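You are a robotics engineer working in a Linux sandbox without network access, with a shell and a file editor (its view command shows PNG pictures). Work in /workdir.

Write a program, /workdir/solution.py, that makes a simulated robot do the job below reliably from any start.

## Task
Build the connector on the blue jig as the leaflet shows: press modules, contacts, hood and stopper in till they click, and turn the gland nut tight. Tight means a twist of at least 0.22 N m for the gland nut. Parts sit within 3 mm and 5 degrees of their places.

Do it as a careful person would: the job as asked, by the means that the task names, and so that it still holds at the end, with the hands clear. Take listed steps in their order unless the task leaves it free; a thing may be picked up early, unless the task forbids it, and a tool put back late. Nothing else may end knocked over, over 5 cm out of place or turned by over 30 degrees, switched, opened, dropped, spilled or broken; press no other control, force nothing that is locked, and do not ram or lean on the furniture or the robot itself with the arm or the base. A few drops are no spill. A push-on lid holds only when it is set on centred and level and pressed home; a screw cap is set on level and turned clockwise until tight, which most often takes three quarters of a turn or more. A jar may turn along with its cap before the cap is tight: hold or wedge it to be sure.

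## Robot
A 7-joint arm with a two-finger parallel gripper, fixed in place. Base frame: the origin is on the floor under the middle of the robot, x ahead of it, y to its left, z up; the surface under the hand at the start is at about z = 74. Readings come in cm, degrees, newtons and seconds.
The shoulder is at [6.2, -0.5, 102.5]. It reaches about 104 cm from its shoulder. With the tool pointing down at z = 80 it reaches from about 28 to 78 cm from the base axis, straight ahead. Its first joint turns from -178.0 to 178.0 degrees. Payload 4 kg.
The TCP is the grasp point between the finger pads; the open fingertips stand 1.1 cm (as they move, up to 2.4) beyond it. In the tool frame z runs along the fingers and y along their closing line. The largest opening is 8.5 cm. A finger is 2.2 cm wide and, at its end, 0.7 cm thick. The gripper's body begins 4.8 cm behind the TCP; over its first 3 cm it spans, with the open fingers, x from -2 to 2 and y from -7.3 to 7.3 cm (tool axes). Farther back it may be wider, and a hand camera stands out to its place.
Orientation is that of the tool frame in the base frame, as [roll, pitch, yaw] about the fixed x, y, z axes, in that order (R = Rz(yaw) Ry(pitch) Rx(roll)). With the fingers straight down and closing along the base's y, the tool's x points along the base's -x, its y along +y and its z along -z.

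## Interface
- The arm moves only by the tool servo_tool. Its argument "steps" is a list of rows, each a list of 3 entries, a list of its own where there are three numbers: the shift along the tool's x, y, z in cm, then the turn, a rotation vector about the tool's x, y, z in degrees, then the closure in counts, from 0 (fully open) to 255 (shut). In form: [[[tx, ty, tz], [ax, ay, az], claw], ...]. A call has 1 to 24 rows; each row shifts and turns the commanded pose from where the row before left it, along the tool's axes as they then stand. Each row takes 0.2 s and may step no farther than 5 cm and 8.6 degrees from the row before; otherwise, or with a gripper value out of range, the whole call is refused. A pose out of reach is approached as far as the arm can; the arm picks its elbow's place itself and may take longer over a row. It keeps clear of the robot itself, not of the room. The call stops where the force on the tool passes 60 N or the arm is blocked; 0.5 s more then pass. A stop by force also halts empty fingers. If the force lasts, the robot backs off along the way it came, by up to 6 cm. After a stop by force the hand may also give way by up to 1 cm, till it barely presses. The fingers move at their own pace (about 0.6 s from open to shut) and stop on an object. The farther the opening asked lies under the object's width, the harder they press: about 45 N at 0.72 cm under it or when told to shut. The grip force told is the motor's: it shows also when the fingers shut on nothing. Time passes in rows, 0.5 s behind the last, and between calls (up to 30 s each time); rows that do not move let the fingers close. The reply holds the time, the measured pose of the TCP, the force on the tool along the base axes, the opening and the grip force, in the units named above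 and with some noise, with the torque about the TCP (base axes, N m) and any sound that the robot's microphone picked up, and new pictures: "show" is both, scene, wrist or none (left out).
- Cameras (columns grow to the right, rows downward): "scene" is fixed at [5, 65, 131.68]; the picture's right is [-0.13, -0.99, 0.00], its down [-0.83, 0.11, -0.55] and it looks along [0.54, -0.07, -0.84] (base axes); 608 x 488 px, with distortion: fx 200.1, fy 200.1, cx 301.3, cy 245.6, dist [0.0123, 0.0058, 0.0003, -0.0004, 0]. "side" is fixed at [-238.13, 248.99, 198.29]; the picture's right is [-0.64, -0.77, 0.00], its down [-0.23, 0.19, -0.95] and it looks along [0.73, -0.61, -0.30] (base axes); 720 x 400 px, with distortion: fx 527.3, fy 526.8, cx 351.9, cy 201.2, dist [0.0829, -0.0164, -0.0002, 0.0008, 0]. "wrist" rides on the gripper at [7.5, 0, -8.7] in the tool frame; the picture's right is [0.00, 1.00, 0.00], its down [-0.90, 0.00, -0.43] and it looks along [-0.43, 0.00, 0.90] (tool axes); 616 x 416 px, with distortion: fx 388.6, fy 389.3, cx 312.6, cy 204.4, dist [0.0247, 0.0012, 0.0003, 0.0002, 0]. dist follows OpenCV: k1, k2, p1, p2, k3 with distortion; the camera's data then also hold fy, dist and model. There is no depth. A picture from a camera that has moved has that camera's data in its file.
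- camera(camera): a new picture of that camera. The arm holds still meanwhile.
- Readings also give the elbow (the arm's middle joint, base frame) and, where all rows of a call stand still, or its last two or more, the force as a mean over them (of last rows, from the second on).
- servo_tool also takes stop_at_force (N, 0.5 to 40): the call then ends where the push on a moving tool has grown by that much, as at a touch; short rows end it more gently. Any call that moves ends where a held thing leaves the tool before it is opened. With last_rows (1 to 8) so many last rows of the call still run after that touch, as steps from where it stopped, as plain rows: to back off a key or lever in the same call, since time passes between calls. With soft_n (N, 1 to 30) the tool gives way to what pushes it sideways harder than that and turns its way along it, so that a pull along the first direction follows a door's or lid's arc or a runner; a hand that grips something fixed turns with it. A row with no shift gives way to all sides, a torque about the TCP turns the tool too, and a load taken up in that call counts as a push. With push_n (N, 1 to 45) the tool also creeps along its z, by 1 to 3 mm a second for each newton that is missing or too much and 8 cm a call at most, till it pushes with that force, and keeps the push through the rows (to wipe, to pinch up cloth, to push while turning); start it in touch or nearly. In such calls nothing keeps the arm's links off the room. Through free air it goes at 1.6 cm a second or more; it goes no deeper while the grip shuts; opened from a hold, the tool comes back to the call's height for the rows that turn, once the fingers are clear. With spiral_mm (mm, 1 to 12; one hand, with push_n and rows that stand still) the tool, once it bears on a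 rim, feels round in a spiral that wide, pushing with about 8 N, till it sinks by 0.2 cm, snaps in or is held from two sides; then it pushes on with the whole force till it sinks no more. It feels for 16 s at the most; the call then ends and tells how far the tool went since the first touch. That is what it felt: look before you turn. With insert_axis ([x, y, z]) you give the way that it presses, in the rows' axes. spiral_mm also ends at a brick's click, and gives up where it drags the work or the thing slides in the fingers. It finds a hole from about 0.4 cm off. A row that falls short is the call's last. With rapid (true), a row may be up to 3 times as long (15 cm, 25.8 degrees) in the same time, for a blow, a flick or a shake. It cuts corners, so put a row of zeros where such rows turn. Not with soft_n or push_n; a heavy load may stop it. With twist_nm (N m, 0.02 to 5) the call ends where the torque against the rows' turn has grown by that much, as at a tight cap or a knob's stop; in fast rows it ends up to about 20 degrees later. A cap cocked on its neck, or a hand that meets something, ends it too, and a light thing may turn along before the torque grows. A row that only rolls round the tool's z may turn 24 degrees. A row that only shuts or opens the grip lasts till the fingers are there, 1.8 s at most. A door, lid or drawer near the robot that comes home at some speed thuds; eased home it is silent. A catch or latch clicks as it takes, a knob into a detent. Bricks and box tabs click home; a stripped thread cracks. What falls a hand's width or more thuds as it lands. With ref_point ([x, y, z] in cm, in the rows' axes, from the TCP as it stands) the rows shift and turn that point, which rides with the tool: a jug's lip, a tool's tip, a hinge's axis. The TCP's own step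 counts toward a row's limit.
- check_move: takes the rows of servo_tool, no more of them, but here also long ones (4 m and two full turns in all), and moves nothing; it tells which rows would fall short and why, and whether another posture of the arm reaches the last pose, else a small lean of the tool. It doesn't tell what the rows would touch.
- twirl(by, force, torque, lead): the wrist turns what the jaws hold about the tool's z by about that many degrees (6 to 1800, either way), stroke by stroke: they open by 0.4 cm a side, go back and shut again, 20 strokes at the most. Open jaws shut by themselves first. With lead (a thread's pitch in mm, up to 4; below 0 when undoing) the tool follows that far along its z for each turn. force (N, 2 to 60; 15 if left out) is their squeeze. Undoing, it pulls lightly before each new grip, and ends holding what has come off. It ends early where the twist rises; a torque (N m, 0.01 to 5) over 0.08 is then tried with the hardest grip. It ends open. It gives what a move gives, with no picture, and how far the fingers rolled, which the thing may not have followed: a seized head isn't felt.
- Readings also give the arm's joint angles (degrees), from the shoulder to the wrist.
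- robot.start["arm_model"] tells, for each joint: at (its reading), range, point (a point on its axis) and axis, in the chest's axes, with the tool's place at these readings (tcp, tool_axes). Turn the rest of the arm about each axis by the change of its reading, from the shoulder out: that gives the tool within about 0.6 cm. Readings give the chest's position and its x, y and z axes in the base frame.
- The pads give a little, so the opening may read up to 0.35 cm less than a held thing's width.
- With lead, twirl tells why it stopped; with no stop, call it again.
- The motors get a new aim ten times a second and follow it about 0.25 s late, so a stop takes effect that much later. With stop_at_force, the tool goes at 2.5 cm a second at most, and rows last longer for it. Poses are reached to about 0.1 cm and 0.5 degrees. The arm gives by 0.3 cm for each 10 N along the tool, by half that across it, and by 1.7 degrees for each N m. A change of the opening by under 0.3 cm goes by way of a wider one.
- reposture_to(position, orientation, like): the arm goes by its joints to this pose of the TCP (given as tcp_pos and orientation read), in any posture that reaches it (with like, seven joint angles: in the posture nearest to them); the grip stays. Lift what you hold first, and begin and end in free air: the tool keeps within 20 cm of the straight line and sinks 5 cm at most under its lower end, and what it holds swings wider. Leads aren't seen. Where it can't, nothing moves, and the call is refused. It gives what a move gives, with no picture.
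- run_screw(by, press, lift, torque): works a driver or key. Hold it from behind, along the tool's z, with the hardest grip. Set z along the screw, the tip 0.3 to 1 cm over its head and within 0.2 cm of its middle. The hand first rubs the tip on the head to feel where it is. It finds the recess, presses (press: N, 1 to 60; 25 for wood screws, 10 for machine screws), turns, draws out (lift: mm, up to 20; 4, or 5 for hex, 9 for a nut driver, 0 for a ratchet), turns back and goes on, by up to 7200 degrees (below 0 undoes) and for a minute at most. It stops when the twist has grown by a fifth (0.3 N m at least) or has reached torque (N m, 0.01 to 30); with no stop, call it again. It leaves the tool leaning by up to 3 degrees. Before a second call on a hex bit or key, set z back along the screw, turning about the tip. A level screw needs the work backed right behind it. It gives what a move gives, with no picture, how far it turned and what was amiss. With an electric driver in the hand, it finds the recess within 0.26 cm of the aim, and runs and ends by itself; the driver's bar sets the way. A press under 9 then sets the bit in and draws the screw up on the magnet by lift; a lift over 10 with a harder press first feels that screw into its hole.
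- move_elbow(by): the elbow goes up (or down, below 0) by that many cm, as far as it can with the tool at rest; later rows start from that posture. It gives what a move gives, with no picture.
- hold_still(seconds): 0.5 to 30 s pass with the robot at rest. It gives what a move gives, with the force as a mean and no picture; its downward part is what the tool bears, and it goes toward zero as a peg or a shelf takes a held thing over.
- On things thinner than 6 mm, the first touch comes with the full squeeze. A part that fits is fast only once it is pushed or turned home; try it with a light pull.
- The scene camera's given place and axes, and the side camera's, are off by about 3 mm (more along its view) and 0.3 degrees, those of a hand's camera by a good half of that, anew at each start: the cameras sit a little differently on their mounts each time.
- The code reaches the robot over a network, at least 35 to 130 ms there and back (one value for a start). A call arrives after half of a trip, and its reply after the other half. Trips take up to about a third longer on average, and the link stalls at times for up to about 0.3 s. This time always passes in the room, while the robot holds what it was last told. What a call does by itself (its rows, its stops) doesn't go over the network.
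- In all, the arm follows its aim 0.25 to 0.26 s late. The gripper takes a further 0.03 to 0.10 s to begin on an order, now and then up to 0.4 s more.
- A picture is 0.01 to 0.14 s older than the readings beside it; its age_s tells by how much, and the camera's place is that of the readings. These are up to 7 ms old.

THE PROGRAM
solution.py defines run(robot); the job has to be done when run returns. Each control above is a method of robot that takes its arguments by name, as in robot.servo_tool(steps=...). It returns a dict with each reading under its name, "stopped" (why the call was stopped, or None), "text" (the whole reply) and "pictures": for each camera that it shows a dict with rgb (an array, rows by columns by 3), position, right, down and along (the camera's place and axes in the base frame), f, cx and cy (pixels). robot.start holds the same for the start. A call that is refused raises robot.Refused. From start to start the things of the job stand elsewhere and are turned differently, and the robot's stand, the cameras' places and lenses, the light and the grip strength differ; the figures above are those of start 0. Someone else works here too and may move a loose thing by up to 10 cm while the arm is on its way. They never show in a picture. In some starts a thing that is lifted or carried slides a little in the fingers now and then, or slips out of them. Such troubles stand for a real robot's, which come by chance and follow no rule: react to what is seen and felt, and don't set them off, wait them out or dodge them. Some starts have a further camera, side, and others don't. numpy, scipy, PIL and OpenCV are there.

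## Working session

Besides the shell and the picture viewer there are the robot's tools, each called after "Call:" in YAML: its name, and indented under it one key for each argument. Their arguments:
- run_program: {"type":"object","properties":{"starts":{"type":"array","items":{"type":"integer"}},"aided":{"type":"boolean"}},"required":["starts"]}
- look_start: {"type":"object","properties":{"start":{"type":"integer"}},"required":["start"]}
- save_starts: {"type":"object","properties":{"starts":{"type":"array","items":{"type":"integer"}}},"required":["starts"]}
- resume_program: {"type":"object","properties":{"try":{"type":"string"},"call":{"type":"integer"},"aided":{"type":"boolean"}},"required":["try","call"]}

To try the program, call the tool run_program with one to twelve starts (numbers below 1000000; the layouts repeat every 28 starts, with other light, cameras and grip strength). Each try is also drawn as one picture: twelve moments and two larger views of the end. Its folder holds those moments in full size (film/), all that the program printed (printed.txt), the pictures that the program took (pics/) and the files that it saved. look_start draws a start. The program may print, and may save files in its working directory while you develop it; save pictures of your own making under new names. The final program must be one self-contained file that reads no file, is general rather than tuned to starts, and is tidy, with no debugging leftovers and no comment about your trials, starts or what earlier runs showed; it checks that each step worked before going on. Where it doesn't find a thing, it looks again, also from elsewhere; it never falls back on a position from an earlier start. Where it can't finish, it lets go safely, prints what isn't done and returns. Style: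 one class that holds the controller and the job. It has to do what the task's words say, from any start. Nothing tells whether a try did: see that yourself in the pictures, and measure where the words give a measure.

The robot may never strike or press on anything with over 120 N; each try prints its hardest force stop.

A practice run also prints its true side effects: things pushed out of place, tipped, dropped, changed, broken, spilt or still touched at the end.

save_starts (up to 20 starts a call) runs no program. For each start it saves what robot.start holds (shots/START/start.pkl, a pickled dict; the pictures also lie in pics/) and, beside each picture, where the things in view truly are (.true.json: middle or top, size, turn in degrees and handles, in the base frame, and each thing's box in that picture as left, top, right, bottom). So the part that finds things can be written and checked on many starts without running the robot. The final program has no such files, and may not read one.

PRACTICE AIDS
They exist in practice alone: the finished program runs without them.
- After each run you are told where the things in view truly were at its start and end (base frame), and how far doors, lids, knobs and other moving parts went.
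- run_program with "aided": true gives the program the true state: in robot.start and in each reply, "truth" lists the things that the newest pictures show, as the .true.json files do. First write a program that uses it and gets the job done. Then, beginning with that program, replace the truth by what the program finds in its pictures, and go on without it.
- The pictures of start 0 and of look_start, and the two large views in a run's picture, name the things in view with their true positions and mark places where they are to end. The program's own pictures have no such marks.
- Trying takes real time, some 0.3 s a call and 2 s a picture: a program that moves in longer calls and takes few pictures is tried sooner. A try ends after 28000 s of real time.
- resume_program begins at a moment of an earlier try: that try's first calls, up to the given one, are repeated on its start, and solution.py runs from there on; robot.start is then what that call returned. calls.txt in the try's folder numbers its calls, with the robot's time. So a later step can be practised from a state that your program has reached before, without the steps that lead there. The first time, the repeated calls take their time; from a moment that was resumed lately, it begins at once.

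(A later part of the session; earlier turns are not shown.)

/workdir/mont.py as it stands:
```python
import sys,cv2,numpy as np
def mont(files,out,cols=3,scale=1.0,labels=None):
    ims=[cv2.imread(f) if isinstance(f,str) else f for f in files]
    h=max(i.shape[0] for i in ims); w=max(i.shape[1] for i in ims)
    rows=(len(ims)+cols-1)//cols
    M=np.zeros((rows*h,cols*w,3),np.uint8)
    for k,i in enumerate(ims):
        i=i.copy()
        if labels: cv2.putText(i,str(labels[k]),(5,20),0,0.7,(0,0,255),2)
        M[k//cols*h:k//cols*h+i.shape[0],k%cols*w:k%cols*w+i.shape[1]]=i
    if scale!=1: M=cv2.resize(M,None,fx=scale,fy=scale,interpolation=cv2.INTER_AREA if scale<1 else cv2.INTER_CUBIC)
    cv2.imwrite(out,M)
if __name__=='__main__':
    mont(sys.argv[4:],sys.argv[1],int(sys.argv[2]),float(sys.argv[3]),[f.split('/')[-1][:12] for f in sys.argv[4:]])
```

```bash
cd /workdir; ls runs | tail -5; for s in 1 4 7; do echo "=== $s"; d=$(ls -d runs/*_start$s | tail -1); sed -n '/CK 18/,$p' $d/trace.txt | cut -c1-190 | head -48; done
```

```text
025_start9
026_start0
026_start1
026_start4
026_start7
=== 1
== CK 18 call 22 t=67.0 cpu=27
  #23 servo 24  p[46.98, 7.45, 90.53] f[1.8, 0.8, 0.5] tq0.0 w8.53 j3 63.0 j7 -10.2   
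  #24 servo 10  p[52.89, 4.59, 92.84] f[0.3, 0.4, 0.5] tq0.01 w8.53 j3 75.8 j7 -42.2   
  #25 move_ 0 {'by': 6.959353821458791} p[52.89, 4.58, 92.85] f[0.0, -0.1, 0.0] tq-0.02 w8.53 j3 42.6 j7 -105.4   
 pic 9 housing look_at<looks
  #27 servo 24  p[60.39, -2.57, 93.8] f[0.2, 0.1, 0.5] tq0.03 w8.53 j3 -19.4 j7 55.8   
  #28 servo 2  p[61.54, -2.46, 94.75] f[0.2, -0.1, -0.6] tq0.03 w8.53 j3 -23.3 j7 66.1   
 pic 10 housing look_at<looks
 find housing True 0.95 [60.7   1.23 78.09] err [-0.    0.03 -0.01] yaw 0.1 tilt 0.0/0
 plan housing (4.36, 2.55) yaw 180 lean 0 cost 0.61
  #30 servo 17  p[60.72, 1.3, 86.58] f[1.4, 0.1, 0.5] tq-0.01 w5.74 j3 10.6 j7 -38.1   
 pic 11 housing pick<do_step
 track housing True m0.98 s0.62 [-0.07 -0.05  0.    0.    0.    0.01] [60.78  1.22 78.09] err [ 0.08  0.02 -0.01] yaw 0.1 tilt 0.0/0
  #32 servo 4  p[60.8, 1.19, 82.77] f[-0.7, 0.0, -0.2] tq-0.01 w5.74 j3 10.0 j7 -37.0   
  #33 servo 6 {'stop_at_force': 6} p[60.78, 1.19, 81.04] f[-0.3, -0.3, 1.1] tq-0.02 w5.74 j3 9.8 j7 -36.8   
  #34 servo 1  p[60.79, 1.22, 81.05] f[0.0, 0.3, -0.3] tq0.05 w4.45 j3 9.9 j7 -36.9   
  #35 servo 3  p[60.8, 1.24, 84.21] f[-0.5, -0.6, -3.3] tq-0.02 w4.45 j3 10.4 j7 -37.4   
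  #36 servo 24  p[26.14, 30.26, 90.15] f[0.5, -0.6, -4.2] tq0.02 w4.45 j3 -2.7 j7 -79.8   
  #37 servo 3  p[25.8, 29.66, 84.01] f[0.6, -0.4, -3.4] tq-0.01 w4.45 j3 -2.3 j7 -80.2   
 pic 12 housing check_hold<check_hold
 hold 0.96 (0, array([ 0.05,  0.01, -0.  ])) [25.83 29.66 81.06] err [ 0.03 -0.04  0.06] yaw 0.6 tilt 0.5/0
  #39 servo 6  p[21.67, 19.62, 90.2] f[0.4, 1.3, -3.1] tq-0.01 w4.45 j3 -2.4 j7 -73.2   
 pic 13 housing measure_assembly<bring
 track jig True m0.74 s0.72 [ 0.03  0.07  0.    0.    0.   -0.  ] [25.87 29.82 75.39] err [ 0.07  0.02 -0.01] yaw -0.3 tilt 0.0/0
  #41 servo 6  p[25.85, 29.61, 84.25] f[0.0, 0.2, -2.8] tq0.0 w4.45 j3 -2.5 j7 -80.1   
 pic 14 housing check_hold<check_hold
 hold 0.98 (0, array([0.05, 0.01, 0.02])) [25.88 29.61 81.28] err [0.08 0.01 0.08] yaw 0.6 tilt 0.7/0
  #43 servo 2  p[25.92, 29.77, 82.55] f[-0.1, -0.5, -3.9] tq0.01 w4.45 j3 -3.0 j7 -78.9   
  #44 servo 1  p[25.86, 29.85, 82.17] f[-0.2, 0.2, -4.1] tq-0.01 w4.45 j3 -2.9 j7 -79.1   
  #45 servo 12 {'stop_at_force': 8} p[25.83, 29.85, 81.47] f[0.8, -0.8, -2.0] tq-0.05 w4.45 j3 -2.3 j7 -79.9 stopped in row 6: TOUCH  
  #46 servo 8 {'push_n': 8, 'insert_axis': [0.01, -0.01, 1.0], 'spiral_mm': 4} p[25.87, 29.78, 80.29] f[0.1, 0.0, -3.2] tq0.01 w4.45 j3 -2.0 j7 -79.7 stopped in row 8: it sank and bears agai
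  #47 servo 1  p[25.88, 29.79, 80.3] f[0.5, 0.9, 0.0] tq0.0 w5.0 j3 -2.0 j7 -79.7   
 inserted left 0.04 clicked False
  #48 servo 4  p[25.93, 29.65, 84.32] f[-0.6, 0.3, -0.5] tq-0.02 w5.0 j3 -2.3 j7 -79.1   
  #49 servo 3  p[25.8, 29.79, 87.29] f[0.3, -0.6, 0.0] tq-0.03 w8.49 j3 -2.4 j7 -79.1   
 pic 15 housing lies_on<lies_on
 track jig True m0.79 s0.83 [-0.03 -0.05  0.    0.    0.    0.14] [25.82 29.78 75.39] err [ 0.02 -0.02 -0.01] yaw -0.1 tilt 0.0/0
 lies_on False m0.84 s0.61 [  0.08  -0.66   0.33 -10.87  -0.04  -0.09] [25.77 29.47 77.58] err [-0.03 -0.33  0.28] yaw -0.2 tilt 10.9/0
 TROUBLE the housing is not home
  #51 servo 2  p[25.85, 29.74, 89.14] f[0.2, -0.4, 1.0] tq0.03 w8.49 j3 -2.5 j7 -78.9   
  #52 servo 7  p[20.25, 27.77, 94.98] f[0.1, 0.6, -0.4] tq0.01 w8.49 j3 -5.8 j7 -119.3   
 pic 16 housing look_at<looks
  #54 servo 22  p[29.42, 28.46, 95.68] f[0.4, -0.2, 0.7] tq0.0 w8.49 j3 -12.9 j7 83.0   
 pic 17 housing look_at<looks
 find housing True 0.64 [25.6  29.91 76.59] err [-0.2   0.11 -0.71] yaw -0.2 tilt 0.0/0
 plan housing (4.36, 2.55) yaw 180 lean 0 cost 0.79
  #56 servo 22  p[25.64, 29.92, 85.08] f[-0.2, 0.6, -0.1] tq0.01 w5.79 j3 21.3 j7 -64.9   
 pic 18 housing pick<do_step
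=== 4
== CK 18 call 23 t=71.2 cpu=30
  #24 servo 24  p[60.12, 6.95, 92.21] f[0.4, 0.2, -0.9] tq-0.01 w8.53 j3 46.3 j7 -39.9   
  #25 servo 5  p[63.17, 9.32, 93.86] f[0.2, 1.1, 0.6] tq-0.02 w8.53 j3 54.3 j7 -60.6   
  #26 move_ 0 {'by': 4.243058796511605} p[63.23, 9.33, 93.86] f[0.3, -0.2, 0.2] tq-0.01 w8.53 j3 30.2 j7 -91.1   
 pic 9 housing look_at<looks
  #28 servo 24  p[71.71, 3.13, 94.64] f[0.1, 0.3, 0.0] tq-0.03 w8.53 j3 -19.0 j7 45.5   
  #29 servo 3  p[72.27, 3.28, 95.78] f[0.4, 0.2, -0.2] tq-0.04 w8.53 j3 -23.8 j7 62.4   
 pic 10 housing look_at<looks
 find housing True 0.88 [70.86  6.66 78.09] err [-0.04  0.06 -0.01] yaw -0.0 tilt 0.0/0
 plan housing (4.36, 2.55) yaw 180 lean 0 cost 0.35
  #31 servo 19  p[70.75, 6.56, 86.71] f[0.4, 0.6, 0.3] tq0.0 w5.72 j3 3.9 j7 -58.3   
 pic 11 housing pick<do_step
 track housing True m0.92 s0.64 [-0.09  0.04  0.    0.    0.   -0.12] [70.88  6.56 78.09] err [-0.02 -0.04 -0.01] yaw -0.1 tilt 0.0/0
  #33 servo 4  p[70.88, 6.64, 82.71] f[-0.2, 0.4, 0.8] tq-0.01 w5.72 j3 3.9 j7 -58.1   
  #34 servo 5 {'stop_at_force': 6} p[70.89, 6.7, 80.95] f[-0.3, -0.7, 0.0] tq0.03 w5.72 j3 3.9 j7 -58.1   
  #35 servo 1  p[70.88, 6.55, 80.94] f[0.3, 0.0, 0.1] tq0.01 w5.72 j3 3.9 j7 -57.9   
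  #36 servo 1  p[70.89, 6.55, 80.95] f[-0.7, -0.3, 0.1] tq0.02 w4.43 j3 3.8 j7 -57.8   
  #37 servo 3  p[70.81, 6.53, 84.13] f[0.5, -0.5, -3.8] tq-0.01 w4.43 j3 4.0 j7 -57.9   
  #38 servo 20  p[45.01, 17.24, 84.16] f[0.0, -0.1, -4.6] tq0.02 w4.43 j3 -13.4 j7 -19.5   
 pic 12 housing check_hold<check_hold
 hold 0.90 (0, array([ 0.05, -0.01, -0.06])) [45.04 17.23 81.37] err [0.04 0.03 0.07] yaw 0.1 tilt 0.8/0
  #40 servo 6  p[42.29, 28.03, 89.88] f[0.4, -0.7, -3.4] tq0.0 w4.43 j3 -14.3 j7 -31.5   
 pic 13 housing measure_assembly<bring
 track jig True m0.70 s0.68 [ 0.   -0.02  0.    0.    0.   -0.12] [44.97 17.22 75.39] err [-0.03 -0.08 -0.01] yaw 0.1 tilt 0.0/0
  #42 servo 6  p[45.12, 17.08, 84.16] f[0.8, -0.1, -3.3] tq0.02 w4.43 j3 -13.1 j7 -18.0   
 pic 14 housing check_hold<check_hold
 hold 0.99 (0, array([ 0.05, -0.02, -0.11])) [45.15 17.07 81.42] err [ 0.05 -0.03  0.12] yaw -0.4 tilt 0.6/0
  #44 servo 2  p[44.77, 17.39, 82.48] f[0.3, 0.4, -3.6] tq-0.01 w4.43 j3 -12.2 j7 -19.7   
  #45 servo 1  p[44.99, 17.23, 81.85] f[-0.1, 0.5, -3.3] tq0.01 w4.43 j3 -12.1 j7 -19.3   
  #46 servo 11 {'stop_at_force': 8} p[45.02, 17.26, 80.11] f[-0.7, -1.1, -1.4] tq0.01 w4.43 j3 -11.4 j7 -19.8 stopped in row 11: TOUCH  
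  #47 servo 1  p[45.04, 17.27, 80.13] f[-0.2, 0.1, 0.4] tq-0.03 w5.0 j3 -11.4 j7 -19.8   
 inserted left 0.10 clicked False
  #48 servo 4  p[45.04, 17.35, 84.04] f[0.3, -0.8, -0.2] tq0.03 w5.0 j3 -12.6 j7 -18.7   
  #49 servo 3  p[45.12, 17.21, 87.08] f[0.6, 0.0, -0.2] tq-0.01 w8.53 j3 -13.4 j7 -17.6   
 pic 15 housing lies_on<lies_on
 track jig True m0.72 s0.83 [ 0.01  0.    0.    0.    0.   -0.02] [44.98 17.23 75.39] err [-0.02 -0.07 -0.01] yaw 0.1 tilt 0.0/0
 lies_on False m0.86 s0.63 [  0.11  -0.65   0.32 -10.28  -0.35  -0.03] [45.15 16.95 77.58] err [ 0.15 -0.35  0.28] yaw 0.1 tilt 10.3/0
 TROUBLE the housing is not home
  #51 servo 2  p[45.07, 17.22, 89.12] f[0.4, 0.0, 0.2] tq-0.02 w8.53 j3 -13.8 j7 -17.0   
  #52 servo 13  p[36.92, 17.5, 93.86] f[-0.3, 0.4, -0.5] tq0.03 w8.53 j3 8.1 j7 -141.4   
 pic 16 housing look_at<looks
  #54 servo 24  p[46.72, 14.09, 95.53] f[0.0, 0.1, 0.5] tq0.07 w8.53 j3 -17.3 j7 72.1   
  #55 servo 1  p[47.24, 14.31, 95.72] f[-1.0, 0.1, -0.6] tq-0.01 w8.53 j3 -18.3 j7 75.5   
 pic 17 housing look_at<looks
 find housing True 0.65 [45.03 16.93 77.87] err [ 0.03 -0.37  0.57] yaw 0.2 tilt 10.9/0
 plan housing (4.36, 2.55) yaw 180 lean 0 cost 0.09
  #57 servo 14  p[44.74, 17.5, 86.37] f[-0.3, -0.7, -0.5] tq-0.04 w5.81 j3 9.4 j7 -20.3   
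 pic 18 housing pick<do_step
=== 7
== CK 18 call 22 t=70.7 cpu=30
  #23 servo 24  p[46.57, -18.3, 91.66] f[-0.3, 0.2, 0.4] tq-0.02 w8.53 j3 55.7 j7 -24.1   
  #24 servo 8  p[51.05, -20.87, 94.17] f[-0.6, -0.1, -0.3] tq-0.01 w8.53 j3 68.5 j7 -54.1   
  #25 move_ 0 {'by': 5.086533336194265} p[51.03, -20.85, 94.15] f[-0.3, -0.2, -0.6] tq0.03 w8.53 j3 16.5 j7 -117.0   
 pic 9 housing look_at<looks
  #27 servo 24  p[54.03, -30.5, 95.0] f[0.1, -0.1, -0.3] tq0.02 w8.53 j3 -36.4 j7 46.8   
  #28 servo 2  p[54.82, -30.8, 95.93] f[-0.3, -0.5, -0.5] tq0.01 w8.53 j3 -40.1 j7 56.8   
 pic 10 housing look_at<looks
 find housing True 0.90 [ 55.41 -24.44  78.1 ] err [0.01 0.06 0.  ] yaw -0.3 tilt 0.0/0
 plan housing (4.36, 2.55) yaw 180 lean 0 cost 0.61
  #30 servo 19  p[55.42, -24.49, 86.67] f[0.7, 0.0, 0.3] tq0.0 w5.7 j3 -2.3 j7 -60.1   
 pic 11 housing pick<do_step
 track housing True m0.96 s0.61 [-0.07  0.    0.    0.    0.    0.06] [ 55.41 -24.51  78.1 ] err [ 0.01 -0.01  0.  ] yaw -0.2 tilt 0.0/0
  #32 servo 4  p[55.35, -24.31, 82.84] f[0.8, -0.1, -0.7] tq0.02 w5.7 j3 -1.9 j7 -60.1   
  #33 servo 1  p[55.42, -24.51, 82.85] f[-0.4, 0.2, -0.2] tq-0.02 w5.7 j3 -1.9 j7 -60.0   
  #34 servo 6 {'stop_at_force': 6} p[55.42, -24.64, 81.02] f[1.0, -0.1, -0.9] tq0.01 w5.7 j3 -1.7 j7 -59.8   
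  #35 servo 1  p[55.48, -24.54, 81.03] f[0.6, 0.4, -0.6] tq-0.04 w5.7 j3 -1.7 j7 -59.9   
  #36 servo 1  p[55.45, -24.5, 81.0] f[0.5, -0.6, -0.2] tq-0.03 w4.45 j3 -1.7 j7 -59.9   
  #37 servo 3  p[55.47, -24.44, 84.16] f[-0.3, 0.7, -3.8] tq0.01 w4.45 j3 -3.1 j7 -60.8   
  #38 servo 24  p[35.48, 1.6, 91.22] f[0.9, -0.4, -3.3] tq0.01 w4.45 j3 -39.8 j7 27.5   
  #39 servo 10  p[41.25, 6.28, 84.1] f[0.2, -0.4, -3.5] tq0.03 w4.45 j3 -37.9 j7 34.6   
 pic 12 housing check_hold<check_hold
 hold 0.79 (1.6, array([ 0.03,  0.01, -0.09])) [41.26  6.3  81.26] err [0.06 0.   0.06] yaw -0.1 tilt 0.9/0
  #41 servo 6  p[30.45, 9.31, 90.24] f[0.1, 0.6, -2.6] tq0.01 w4.45 j3 -50.1 j7 39.0   
 pic 13 housing measure_assembly<bring
 track jig True m0.77 s0.72 [ 0.05 -0.08  0.    0.    0.   -0.09] [41.28  6.32 75.4 ] err [0.08 0.02 0.  ] yaw -0.2 tilt 0.0/0
  #43 servo 6  p[41.35, 6.39, 84.17] f[0.0, -1.0, -3.4] tq0.01 w4.45 j3 -39.0 j7 34.5   
 pic 14 housing check_hold<check_hold
 hold 0.85 (0, array([ 0.03,  0.05, -0.23])) [41.3   6.44 81.47] err [-0.    0.04  0.17] yaw -0.2 tilt 1.1/0
  #45 servo 2  p[41.24, 6.21, 82.45] f[-0.2, -0.7, -2.6] tq-0.02 w4.45 j3 -37.0 j7 33.1   
  #46 servo 1  p[41.17, 6.15, 81.9] f[0.0, 0.6, -3.4] tq0.0 w4.45 j3 -36.4 j7 32.7   
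  #47 servo 1  p[41.3, 6.26, 81.93] f[-0.4, -0.3, -3.0] tq-0.03 w4.45 j3 -36.4 j7 32.7   
  #48 servo 11 {'stop_at_force': 8} p[41.25, 6.25, 81.28] f[-1.0, -1.7, -4.2] tq-0.1 w4.45 j3 -35.3 j7 31.8 stopped in row 5: TOUCH  
  #49 servo 8 {'push_n': 8, 'insert_axis': [-0.01, 0.0, 1.0], 'spiral_mm': 4} p[41.23, 6.27, 80.22] f[-0.2, -0.5, -3.1] tq-0.01 w4.45 j3 -33.5 j7 30.4 stopped in row 8: it sank and bears aga
  #50 servo 1  p[41.24, 6.29, 80.23] f[0.0, -0.2, 0.1] tq-0.01 w4.98 j3 -33.5 j7 30.4   
 inserted left 0.23 clicked False
  #51 servo 4  p[41.2, 6.31, 84.16] f[-0.2, 0.6, 0.4] tq0.02 w4.98 j3 -38.6 j7 35.1   
  #52 servo 3  p[41.24, 6.3, 87.29] f[-0.3, -0.1, -0.6] tq0.0 w8.46 j3 -42.0 j7 38.7   
 pic 15 housing lies_on<lies_on
 track jig True m0.86 s0.83 [-0.05  0.07  0.    0.    0.    0.15] [41.2   6.29 75.4 ] err [-0.   -0.01  0.  ] yaw -0.1 tilt 0.0/0
 lies_on False m0.94 s0.61 [ 0.05 -0.09  0.26 -1.72  0.57 -0.06] [41.25  6.35 77.56] err [0.05 0.05 0.26] yaw -0.2 tilt 1.8/0
 TROUBLE the housing is not home
  #54 servo 2  p[41.23, 6.32, 89.03] f[0.5, 0.1, 0.1] tq0.04 w8.46 j3 -43.6 j7 40.7   
  #55 servo 20  p[35.85, 8.73, 95.16] f[0.1, 0.0, -0.6] tq-0.02 w8.46 j3 -21.6 j7 -120.4   
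 pic 16 housing look_at<looks
  #57 servo 22  p[42.91, 3.3, 95.82] f[0.0, -0.2, 0.6] tq0.0 w8.46 j3 -36.4 j7 72.5   
 pic 17 housing look_at<looks
 find housing True 0.51 [41.2   6.15 76.6 ] err [ 0.   -0.15 -0.7 ] yaw -0.1 tilt 0.0/0
```

```bash
cd /workdir && ls -la --time-style=full-iso runs/026_start*/ | cut -c30- | head -50; python show.py runs/026_start1 15 && cp tmp/a.png tmp/b.png
```

```text
96 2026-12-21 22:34:01.110745083 +0000 .
96 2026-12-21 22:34:03.846745177 +0000 ..
80 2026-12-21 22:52:29.574783285 +0000 .link
96 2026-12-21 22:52:28.500009280 +0000 pics
34 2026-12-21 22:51:30.383096456 +0000 printed.txt
37 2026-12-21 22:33:59.131727419 +0000 solution.py
32 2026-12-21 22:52:29.502783283 +0000 trace.txt



 4096 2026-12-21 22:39:50.782757134 +0000 .
 4096 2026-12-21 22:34:03.846745177 +0000 ..
 2286 1970-01-01 00:00:00.000000000 +0000 calls.txt
 4096 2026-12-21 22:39:50.746757133 +0000 film
51481 1970-01-01 00:00:00.000000000 +0000 film.png
56024 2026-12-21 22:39:33.750756547 +0000 log.pkl
 4096 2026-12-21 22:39:32.256419287 +0000 pics
  462 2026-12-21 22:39:33.726756546 +0000 printed.txt
74437 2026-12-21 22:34:03.059416624 +0000 solution.py
12917 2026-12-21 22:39:33.726053845 +0000 trace.txt



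 4096 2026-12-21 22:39:08.586755679 +0000 .
 4096 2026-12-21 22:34:03.846745177 +0000 ..
 2076 1970-01-01 00:00:00.000000000 +0000 calls.txt
 4096 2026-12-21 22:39:08.562755679 +0000 film
30405 1970-01-01 00:00:00.000000000 +0000 film.png
51734 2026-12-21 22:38:53.086755145 +0000 log.pkl
 4096 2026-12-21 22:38:51.674947010 +0000 pics
  561 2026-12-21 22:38:53.066755145 +0000 printed.txt
74437 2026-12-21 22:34:03.858919087 +0000 solution.py
11346 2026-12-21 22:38:53.066386417 +0000 trace.txt



 4096 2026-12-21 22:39:11.338755774 +0000 .
 4096 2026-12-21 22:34:03.846745177 +0000 ..
 1827 1970-01-01 00:00:00.000000000 +0000 calls.txt
 4096 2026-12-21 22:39:11.318755774 +0000 film
41935 1970-01-01 00:00:00.000000000 +0000 film.png
91047 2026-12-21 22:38:48.802754998 +0000 log.pkl
 4096 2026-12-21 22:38:39.690720592 +0000 pics
  494 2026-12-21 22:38:48.782754997 +0000 printed.txt
74437 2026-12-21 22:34:03.342971636 +0000 solution.py
 9763 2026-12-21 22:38:48.782754997 +0000 trace.txt
```

View /workdir/tmp/b.png

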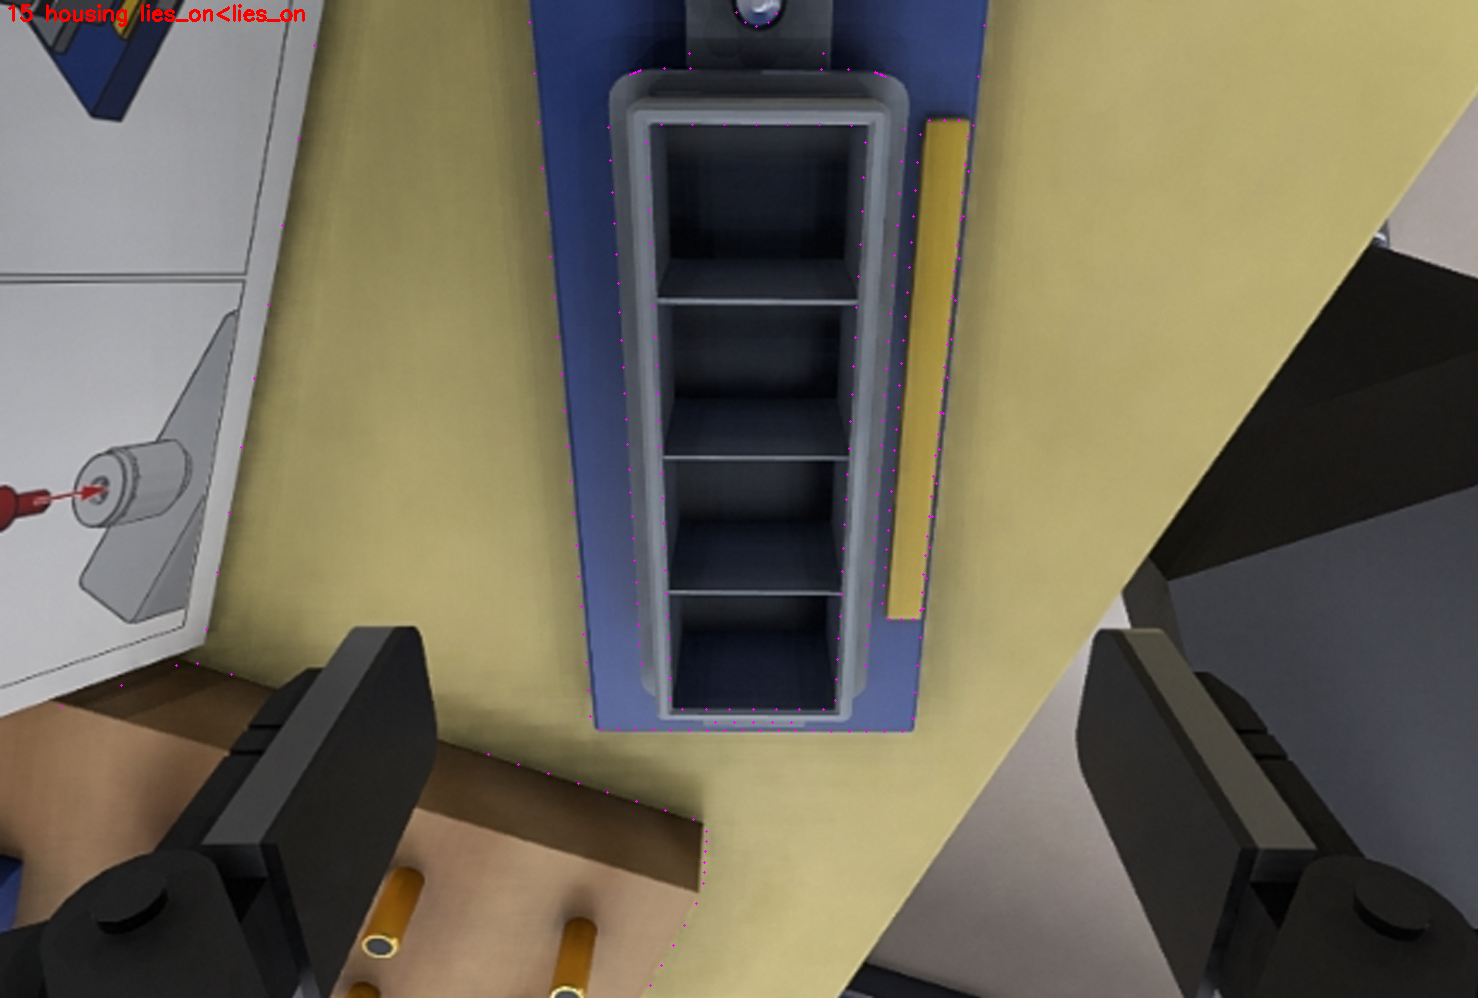

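```bash
cd /workdir && cat runs/026_start0/printed.txt; grep -v '^  #' runs/026_start0/trace.txt | grep -v ' pic ' | cut -c1-150 | sed -n '/CK 18/,$p' | grep -v 'track\|plan'; tail -25 runs/026_start0/trace.txt | cut -c1-220; ls -la runs/026_start0/
```

```text
Trying again: the nut is not home
== CK 18 call 20 t=65.7 cpu=26
 find housing True 0.92 [67.86 18.74 78.09] err [-0.04  0.04 -0.01] yaw -0.5 tilt 0.0/0
 hold 0.98 (0, array([ 0.07,  0.03, -0.19])) [26.85 33.02 81.4 ] err [-0.05  0.02  0.3 ] yaw 0.1 tilt 0.3/0
 hold 0.98 (0, array([ 0.07,  0.03, -0.19])) [26.86 32.72 81.36] err [-0.04  0.02  0.26] yaw -0.4 tilt 0.3/0
 inserted left 0.31 clicked False
 lies_on True m0.93 s0.62 [ 0.07 -0.1   0.23 -1.84 -0.4  -0.06] [27.02 32.93 77.52] err [0.02 0.03 0.22] yaw 0.2 tilt 1.9/0
== CK 17 call 48 t=122.6 cpu=31
 hold 0.96 (0, array([ 0.02, -0.02, -0.2 ])) [26.87 32.88 81.81] err [ 0.07 -0.02  0.21] yaw 0.2 tilt 0.5/0
 hold 0.99 (0, array([ 0.02, -0.01, -0.18])) [27.03 32.84 82.15] err [0.03 0.04 0.15] yaw -0.4 tilt 0.6/0
 inserted left 0.19 clicked False
 lies_on True m0.99 s0.57 [-0.03 -0.04  0.27  0.01 -0.45 -0.03] [27.02 32.87 78.4 ] err [ 0.02 -0.03  0.3 ] yaw 0.2 tilt 0.5/0
== CK 16 call 69 t=155.8 cpu=33
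 hold 1.00 (0, array([0.08, 0.02, 0.01])) [28.   28.27 84.04] err [ 0.   -0.03  0.04] yaw 0.0 tilt 1.2/0
 inserted left 1.22 clicked False
 pressed left 0.02 clicked True
== CK 15 call 86 t=185.5 cpu=34
 hold 0.98 (0, array([0.1 , 0.02, 0.05])) [27.18 31.45 85.13] err [ 0.08 -0.05  0.03] yaw -0.1 tilt 1.2/0
 inserted left 1.22 clicked False
 pressed left 0.02 clicked True
== CK 14 call 103 t=217.8 cpu=35
 hold 0.98 (0, array([ 0.08,  0.02, -0.  ])) [26.76 34.41 85.21] err [-0.04  0.01  0.01] yaw 0.6 tilt 1.1/0
 inserted left 1.22 clicked False
 pressed left 0.04 clicked True
== CK 13 call 121 t=247.5 cpu=36
 find green True 0.97 [ 9.71 60.78 78.99] err [-0.09 -0.02 -0.01] yaw 0.6 tilt 0.0/0
 find green True 1.00 [ 9.78 60.88 78.99] err [-0.02  0.08 -0.01] yaw 0.3 tilt 0.0/0
 hold 0.98 (0, array([0.03, 0.01, 0.05])) [26.1  37.62 85.38] err [-0.    0.02 -0.02] yaw -0.6 tilt 0.7/1
 inserted left 1.20 clicked False
 pressed left 0.02 clicked True
== CK 12 call 144 t=284.8 cpu=38
 find block True 0.97 [10.48 57.42 75.34]
 hold 1.00 (0, array([ 0.05,  0.08, -0.07])) [28.85 28.55 85.37] err [-0.05 -0.05  0.07] yaw 0.0 tilt 1.4/1
 inserted left 0.01 clicked True
== CK 11 call 165 t=326.8 cpu=41
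 hold 0.87 (0, array([0.06, 0.05, 0.01])) [27.01 28.18 87.45] err [-0.09 -0.02 -0.05] yaw -0.0 tilt 0.8/0
 inserted left -0.05 clicked True
== CK 10 call 180 t=353.7 cpu=42
 hold 1.00 (0, array([ 0.04,  0.05, -0.06])) [28.07 31.57 87.59] err [-0.03 -0.03 -0.01] yaw 0.0 tilt 0.8/0
 inserted left -0.09 clicked True
== CK 9 call 193 t=377.1 cpu=43
 hold 1.00 (0, array([ 0.06,  0.07, -0.05])) [26.47 31.01 87.29] err [-0.03  0.01 -0.01] yaw 0.0 tilt 1.1/0
 inserted left 0.04 clicked True
== CK 8 call 208 t=404.3 cpu=44
 hold 0.95 (0, array([0.05, 0.06, 0.02])) [27.53 34.59 87.71] err [-0.07 -0.01 -0.09] yaw 0.0 tilt 1.1/0
 inserted left -0.24 clicked True
== CK 7 call 222 t=429.5 cpu=46
 hold 1.00 (0, array([ 0.04,  0.06, -0.  ])) [25.71 34.05 87.44] err [-0.09 -0.05 -0.06] yaw -0.0 tilt 1.2/1
 inserted left -0.02 clicked True
== CK 6 call 236 t=454.9 cpu=48
 hold 0.96 (0, array([ 0.05,  0.06, -0.02])) [26.82 37.74 87.5 ] err [-0.08 -0.06  0.  ] yaw -0.0 tilt 1.0/0
 inserted left -0.16 clicked True
== CK 5 call 249 t=479.5 cpu=50
 hold 0.98 (0, array([ 0.05,  0.07, -0.08])) [24.96 37.29 87.68] err [-0.04 -0.01  0.08] yaw -0.0 tilt 1.0/0
 inserted left 0.04 clicked True
== CK 4 call 263 t=504.9 cpu=51
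 find hood True 0.89 [72.85 25.76 80.21]
 hold 0.84 (0, array([-0.01, -0.02, -0.03])) [27.08 32.94 89.28]
 hold 0.86 (0, array([-0.  , -0.02, -0.03])) [27.05 32.97 89.18]
 inserted left 0.07 clicked True
== CK 3 call 286 t=556.4 cpu=59
 hold 1.00 (0, array([-0.  ,  0.02, -0.22])) [26.94 32.81 90.54] err [0.04 0.01 0.04] yaw 0.0 tilt 0.3/1
 inserted left 1.06 clicked False
 pressed left 0.02 clicked False
== CK 2 call 305 t=583.6 cpu=60
 hold 0.97 (0, array([-0.04, -0.02, -0.07])) [26.95 32.91 91.54]
 inserted left 0.02 clicked False
 tightened 1440
 pressed left -0.30 clicked False
 TROUBLE the nut is not home
 hold 0.97 (0, array([-0.04,  0.05, -0.06])) [27.06 32.99 91.6 ]
  #375 servo 1  p[27.0, 32.78, 91.92] f[-0.1, 0.5, 0.6] tq0.0 w0.0 j3 -100.7 j7 31.8   
  #376 servo 12 {'stop_at_force': 6} p[27.04, 32.88, 90.45] f[-0.4, 0.5, 0.2] tq-0.02 w0.0 j3 -99.0 j7 31.4 stopped in row 10: TOUCH  
  #377 servo 2  p[26.92, 32.83, 92.45] f[-0.3, -0.4, 0.5] tq0.02 w0.0 j3 -100.5 j7 32.4   
 pressed left -0.30 clicked False
 TROUBLE the nut is not home
  #378 servo 1  p[26.94, 32.83, 92.44] f[-0.4, 0.3, -0.5] tq0.0 w0.0 j3 -100.5 j7 32.4   
 plan nut (3.45, 0.4) yaw 315 lean 0 cost 0.00
  #379 servo 15  p[27.05, 32.9, 92.79] f[-0.7, -1.2, 0.2] tq0.0 w4.83 j3 -82.9 j7 -49.1   
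  #380 move_ 0 {'by': 11.134298811159312} p[27.07, 32.89, 92.8] f[0.5, 0.1, 0.0] tq0.01 w4.83 j3 -32.6 j7 -14.8   
 pic 59 nut pick<do_step
 track nut True m0.80 s1.00 [0.02 0.   0.   0.   0.   0.  ] [26.98 32.92 86.79]
  #382 servo 2  p[26.99, 33.0, 90.92] f[-0.8, 0.6, 1.1] tq0.0 w4.83 j3 -31.9 j7 -16.0   
  #383 servo 8 {'stop_at_force': 6} p[27.01, 32.94, 88.36] f[-0.5, 0.3, -0.5] tq0.02 w4.83 j3 -30.5 j7 -17.6   
  #384 servo 1  p[27.01, 32.96, 88.38] f[-0.4, 0.1, 0.3] tq-0.02 w3.49 j3 -30.4 j7 -18.0   
  #385 servo 3  p[26.95, 32.91, 91.53] f[0.6, -1.0, -9.3] tq-0.02 w3.49 j3 -31.9 j7 -15.7   
  #386 servo 3  p[27.03, 32.98, 93.11] f[-0.3, 0.0, -8.6] tq0.0 w3.49 j3 -32.4 j7 -14.7   
 pic 60 nut check_hold<check_hold
 hold 0.97 (0, array([-0.04,  0.05, -0.06])) [27.06 32.99 91.6 ]
 track jig False m0.29 s0.20 [ 0.13  0.12  0.    0.    0.   -1.28] [26.99 32.89 75.39] err [-0.01 -0.01 -0.01] yaw 0.1 tilt 0.0/0
  #388 servo 6  p[32.99, 29.08, 104.98] f[0.6, -1.0, -9.5] tq0.0 w3.49 j3 -32.3 j7 1.5   
 pic 61 nut measure_assembly<bring
 track jig False m0.18 s0.24 [-0.01  0.11  0.    0.    0.   -0.48] [26.99 32.89 75.39] err [-0.01 -0.01 -0.01] yaw 0.1 tilt 0.0/0
  #390 servo 4  p[36.24, 26.93, 99.05] f[-0.3, 0.1, -9.4] tq-0.01 w3.49 j3 -30.4 j7 5.7   
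 pic 62 nut measure_assembly<bring
 track jig False m0.09 s0.23 [-0.1  -0.22  0.    0.    0.    3.88] [26.99 32.89 75.39] err [-0.01 -0.01 -0.01] yaw 0.1 tilt 0.0/0
total 164
drwxr-xr-x  4 agent agent  4096 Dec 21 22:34 .
drwxr-xr-x 53 agent agent  4096 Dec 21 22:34 ..
drwxr-xr-x  2 agent agent 20480 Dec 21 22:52 .link
drwxr-xr-x  2 agent agent  4096 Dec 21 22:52 pics
-rw-r--r--  1 agent agent    34 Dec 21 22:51 printed.txt
-rw-r--r--  1 agent agent 74437 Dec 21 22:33 solution.py
-rw-r--r--  1 agent agent 44932 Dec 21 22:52 trace.txt
```

```bash
cd /workdir && sed -n '/CK 2 /,/TROUBLE/p' runs/026_start0/trace.txt | cut -c1-230; cat runs/026_start0/.link/* 2>/dev/null | tail -c 600; ls runs/026_start0/.link | tail -3; ls runs/026_start0/pics | tail -5
```

```text
== CK 2 call 305 t=583.6 cpu=60
 plan nut (3.45, 0.4) yaw 45 lean 0 cost 0.03
  #306 servo 14  p[12.5, 57.99, 84.23] f[-0.1, -0.2, -0.5] tq-0.04 w4.89 j3 0.9 j7 7.1   
 pic 57 nut pick<do_step
 track nut True m0.70 s1.00 [ 0.06 -0.07  0.    0.    0.    0.  ] [12.6  57.96 78.  ]
  #308 servo 3  p[12.62, 57.98, 82.11] f[0.2, -0.2, -0.4] tq0.04 w4.89 j3 0.8 j7 7.2   
  #309 servo 8 {'stop_at_force': 6} p[12.73, 58.03, 79.49] f[-0.1, 0.9, -0.4] tq0.03 w4.89 j3 0.6 j7 7.2   
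  #310 servo 1  p[12.64, 58.04, 79.5] f[-0.3, -0.5, -0.3] tq-0.03 w4.89 j3 0.6 j7 7.1   
  #311 servo 1  p[12.64, 58.04, 79.49] f[0.1, 0.1, 0.3] tq-0.03 w3.36 j3 0.6 j7 7.1   
  #312 servo 3  p[12.58, 57.95, 82.66] f[0.6, 0.1, 0.1] tq0.03 w3.36 j3 0.5 j7 6.9   
  #313 servo 14  p[26.96, 32.95, 92.97] f[1.0, 0.5, 1.5] tq-0.01 w3.36 j3 9.5 j7 3.5   
 pic 58 nut check_hold<check_hold
 hold 0.97 (0, array([-0.04, -0.02, -0.07])) [26.95 32.91 91.54]
 track jig True m0.88 s0.20 [-0.04 -0.02  0.    0.    0.   -0.04] [26.99 32.89 75.39] err [-0.01 -0.01 -0.01] yaw 0.1 tilt 0.0/0
  #315 servo 2  p[27.09, 32.94, 91.56] f[0.2, 0.5, 0.1] tq0.02 w3.36 j3 11.3 j7 5.2   
  #316 servo 1  p[26.93, 32.95, 90.83] f[-1.2, -0.5, 0.2] tq-0.02 w3.36 j3 11.2 j7 4.8   
  #317 servo 12 {'stop_at_force': 8} p[26.99, 32.95, 88.87] f[0.3, -0.4, 0.5] tq-0.02 w3.36 j3 10.6 j7 5.4 stopped in row 12: TOUCH  
  #318 servo 1  p[26.88, 32.94, 88.84] f[0.5, -0.1, -0.1] tq0.01 w4.06 j3 10.6 j7 5.3   
 inserted left 0.02 clicked False
  #319 servo 1  p[26.99, 32.93, 88.77] f[-0.7, 0.3, 0.3] tq0.02 w4.6 j3 10.6 j7 5.5   
  #320 servo 5  p[27.12, 32.92, 88.78] f[0.4, 0.4, -0.9] tq-0.01 w4.57 j3 -61.7 j7 57.5   
  #321 servo 1  p[26.96, 32.83, 88.77] f[-0.8, -0.1, 0.9] tq0.02 w4.6 j3 -61.5 j7 57.2   
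  #322 servo 1  p[26.97, 32.84, 88.79] f[0.8, 0.4, -0.2] tq-0.02 w3.47 j3 -61.5 j7 57.2   
  #323 servo 24 {'push_n': 8, 'twist_nm': 0.12} p[26.93, 32.87, 88.71] f[-0.3, -0.9, 5.6] tq0.06 w3.47 j3 -8.0 j7 -100.0   
  #324 servo 1  p[26.92, 32.87, 88.71] f[-0.7, 0.0, -0.4] tq0.01 w4.64 j3 -8.0 j7 -99.9   
  #325 servo 1  p[27.02, 32.84, 88.37] f[-0.5, -0.4, -0.1] tq0.0 w4.64 j3 -7.9 j7 -99.8   
  #326 servo 9  p[27.1, 32.91, 88.48] f[0.8, -1.1, 0.3] tq-0.01 w4.64 j3 -83.2 j7 40.8   
  #327 servo 1  p[27.03, 32.94, 88.47] f[0.5, -0.6, 0.0] tq0.0 w4.64 j3 -83.0 j7 40.5   
  #328 servo 1  p[26.96, 32.92, 88.49] f[-1.3, -1.2, 2.8] tq0.02 w3.49 j3 -83.1 j7 40.8   
  #329 servo 24 {'push_n': 8, 'twist_nm': 0.12} p[26.99, 32.9, 88.39] f[-1.2, -1.4, 6.8] tq0.07 w3.49 j3 -29.3 j7 -112.9   
  #330 servo 1  p[27.0, 32.9, 88.4] f[1.6, 0.7, 0.9] tq0.02 w4.63 j3 -29.3 j7 -112.9   
  #331 servo 1  p[26.99, 32.9, 88.4] f[-0.2, 0.1, 0.4] tq0.0 w4.63 j3 -29.3 j7 -112.9   
  #332 servo 9  p[26.97, 32.93, 88.36] f[-0.3, -0.4, -0.1] tq-0.03 w4.63 j3 -95.9 j7 32.0   
  #333 servo 1  p[26.96, 32.92, 88.37] f[-0.5, 0.5, -0.8] tq0.05 w3.4 j3 -95.9 j7 32.1   
  #334 servo 24 {'push_n': 8, 'twist_nm': 0.12} p[26.96, 32.9, 88.28] f[-1.2, -2.2, 6.4] tq0.03 w3.4 j3 -47.6 j7 -125.2   
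  #335 servo 1  p[26.96, 32.9, 88.29] f[-0.1, -0.8, 0.8] tq0.01 w4.69 j3 -47.6 j7 -125.1   
  #336 servo 1  p[26.94, 32.93, 88.45] f[-0.1, -0.2, -0.3] tq0.0 w4.69 j3 -47.7 j7 -124.5   
  #337 servo 9  p[26.93, 32.86, 88.46] f[0.7, 0.7, 0.8] tq0.01 w4.69 j3 -96.3 j7 32.2   
  #338 servo 1  p[26.96, 32.89, 88.47] f[-0.1, -0.5, 0.1] tq-0.02 w3.49 j3 -96.2 j7 32.2   
  #339 servo 24 {'push_n': 8, 'twist_nm': 0.12} p[26.96, 32.87, 88.4] f[-2.1, -2.7, 9.1] tq0.03 w3.49 j3 -47.5 j7 -125.2   
  #340 servo 1  p[26.97, 32.87, 88.4] f[0.7, -0.2, 0.4] tq-0.01 w4.54 j3 -47.5 j7 -125.1   
  #341 servo 1  p[26.97, 32.87, 88.4] f[0.6, -0.6, 0.0] tq0.01 w4.54 j3 -47.5 j7 -125.1   
  #342 servo 9  p[27.01, 32.82, 88.36] f[-0.1, -0.5, 0.8] tq-0.02 w4.54 j3 -94.6 j7 33.3   
  #343 servo 1  p[27.02, 32.85, 88.34] f[-0.1, 0.9, 0.7] tq0.04 w3.45 j3 -94.4 j7 33.1   
  #344 servo 24 {'push_n': 8, 'twist_nm': 0.12} p[26.91, 32.92, 88.25] f[-3.5, -0.1, 7.8] tq0.04 w3.45 j3 -45.2 j7 -123.7   
  #345 servo 1  p[26.92, 32.92, 88.26] f[-0.2, 0.2, 0.2] tq0.01 w4.6 j3 -45.1 j7 -123.8   
  #346 servo 1  p[27.01, 32.81, 88.45] f[-0.6, -0.6, 0.3] tq-0.02 w4.6 j3 -45.3 j7 -123.4   
  #347 servo 9  p[27.05, 32.88, 88.4] f[0.0, -0.3, -0.4] tq-0.02 w4.6 j3 -94.8 j7 33.2   
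  #348 servo 1  p[27.04, 32.88, 88.41] f[-2.4, -0.7, 0.7] tq0.01 w3.48 j3 -94.5 j7 33.1   
  #349 servo 24 {'push_n': 8, 'twist_nm': 0.12} p[26.96, 32.93, 88.33] f[-3.2, 1.1, 7.1] tq0.02 w3.48 j3 -45.4 j7 -123.2   
  #350 servo 1  p[26.96, 32.93, 88.34] f[0.1, -0.6, -0.3] tq0.0 w4.65 j3 -45.2 j7 -123.3   
  #351 servo 1  p[27.05, 32.82, 88.47] f[-0.8, 0.8, -0.6] tq0.01 w4.65 j3 -45.1 j7 -123.4   
  #352 servo 9  p[27.0, 32.81, 88.53] f[-0.1, -0.6, 0.5] tq0.01 w4.65 j3 -94.9 j7 32.8   
  #353 servo 1  p[27.01, 32.83, 88.53] f[-0.3, 3.0, 2.0] tq-0.02 w3.47 j3 -94.8 j7 32.9   
  #354 servo 24 {'push_n': 8, 'twist_nm': 0.12} p[26.96, 32.89, 88.45] f[-1.9, 0.1, 7.5] tq0.02 w3.47 j3 -45.2 j7 -123.1   
  #355 servo 1  p[26.96, 32.89, 88.46] f[0.5, -0.3, 0.2] tq-0.03 w4.64 j3 -45.2 j7 -123.1   
  #356 servo 1  p[27.05, 32.9, 88.42] f[-0.6, -0.8, 0.6] tq0.0 w4.64 j3 -45.0 j7 -123.0   
  #357 servo 9  p[27.03, 32.88, 88.46] f[-0.4, 0.1, 0.1] tq0.02 w4.64 j3 -94.7 j7 33.1   
  #358 servo 1  p[27.02, 32.87, 88.44] f[0.9, 0.3, -0.6] tq-0.01 w3.41 j3 -94.6 j7 33.0   
  #359 servo 24 {'push_n': 8, 'twist_nm': 0.12} p[26.96, 32.83, 88.41] f[-1.5, -0.7, 0.6] tq-0.14 w3.41 j3 -73.6 j7 -47.1 stopped in row 14: the torque grew by the amount asked  
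  #360 servo 1  p[26.98, 32.83, 88.41] f[0.2, 0.0, 0.7] tq0.0 w4.63 j3 -73.6 j7 -46.8   
  #361 servo 1  p[26.97, 32.89, 88.8] f[-0.2, 0.2, 0.6] tq0.03 w4.63 j3 -74.0 j7 -46.4   
  #362 servo 5  p[26.94, 32.95, 88.78] f[0.4, 0.8, -0.8] tq-0.02 w4.63 j3 -94.9 j7 33.4   
  #363 servo 1  p[27.03, 32.88, 88.79] f[-1.5, -0.5, 3.1] tq-0.03 w3.48 j3 -94.9 j7 33.5   
  #364 servo 24 {'push_n': 8, 'twist_nm': 0.3} p[26.97, 32.89, 88.72] f[-0.4, -0.2, 1.9] tq-0.15 w3.41 j3 -91.4 j7 18.2 stopped in row 10: the torque grew by the amount asked  
  #365 servo 1  p[26.97, 32.89, 88.72] f[0.9, -0.4, -0.9] tq0.0 w4.61 j3 -91.4 j7 18.2   
  #366 servo 1  p[26.97, 32.88, 88.85] f[-0.7, -0.3, 0.8] tq-0.02 w4.61 j3 -91.5 j7 18.3   
  #367 servo 1  p[26.93, 32.99, 88.86] f[-0.4, 0.1, -0.2] tq0.03 w4.61 j3 -98.4 j7 31.2   
  #368 servo 1  p[27.01, 32.88, 88.74] f[0.3, 0.4, -0.2] tq-0.01 w4.61 j3 -98.3 j7 31.1   
  #369 servo 1  p[27.01, 32.89, 88.75] f[0.5, -0.1, -0.5] tq-0.01 w3.46 j3 -98.3 j7 31.1   
  #370 servo 24 {'push_n': 8, 'twist_nm': 0.3} p[27.0, 32.89, 88.75] f[0.0, 0.3, 1.2] tq-0.2 w3.46 j3 -97.8 j7 29.7 stopped in row 3: the torque grew by the amount asked  
  #371 servo 1  p[27.0, 32.89, 88.75] f[-0.8, -0.1, -0.7] tq0.01 w4.57 j3 -97.9 j7 30.2   
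  #372 servo 3  p[26.96, 32.84, 92.23] f[0.0, -0.3, -0.5] tq0.01 w4.57 j3 -101.0 j7 31.8   
 tightened 1440
  #373 servo 1  p[26.93, 32.86, 92.32] f[-0.3, 0.3, -0.1] tq0.04 w4.57 j3 -101.0 j7 31.9   
  #374 servo 1  p[26.94, 32.95, 92.33] f[0.0, 0.4, -0.1] tq0.04 w0.0 j3 -101.0 j7 31.9   
  #375 servo 1  p[27.0, 32.78, 91.92] f[-0.1, 0.5, 0.6] tq0.0 w0.0 j3 -100.7 j7 31.8   
  #376 servo 12 {'stop_at_force': 6} p[27.04, 32.88, 90.45] f[-0.4, 0.5, 0.2] tq-0.02 w0.0 j3 -99.0 j7 31.4 stopped in row 10: TOUCH  
  #377 servo 2  p[26.92, 32.83, 92.45] f[-0.3, -0.4, 0.5] tq0.02 w0.0 j3 -100.5 j7 32.4   
 pressed left -0.30 clicked False
 TROUBLE the nut is not home
74], [-0.0, -0.0, -0.0], 255], [[-0.0042, 0.0004, 0.2174], [-0.0, -0.0, -0.0], 255], [[-0.0042, 0.0004, 0.2174], [-0.0, -0.0, -0.0], 255], [[-0.0042, 0.0004, 0.2174], [-0.0, -0.0, -0.0], 255], [[-0.0042, 0.0004, 0.2174], [-0.0, -0.0, -0.0], 255]], "stop_at_force": 16}, "slept": 0.0}{"name": "servo_tool", "input": {"steps": [[[0.0, -0.0, 0.0], [-0.0, 0.0, 0.0], 126]]}, "slept": 0.0}{"name": "servo_tool", "input": {"steps": [[[0.0208, 0.0021, -1.1926], [0.0, 0.0, 0.0], 126], [[0.0208, 0.0021, -1.1926], [0.0, 0.0, 0.0], 126], [[0.0208, 0.0021, -1.1926], [0.0, 0.0, 0.0], 126]]}, "slept": 0.0}4576
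call99
pid
up
432_wrist.png
434_wrist.json
434_wrist.png
436_wrist.json
436_wrist.png
```

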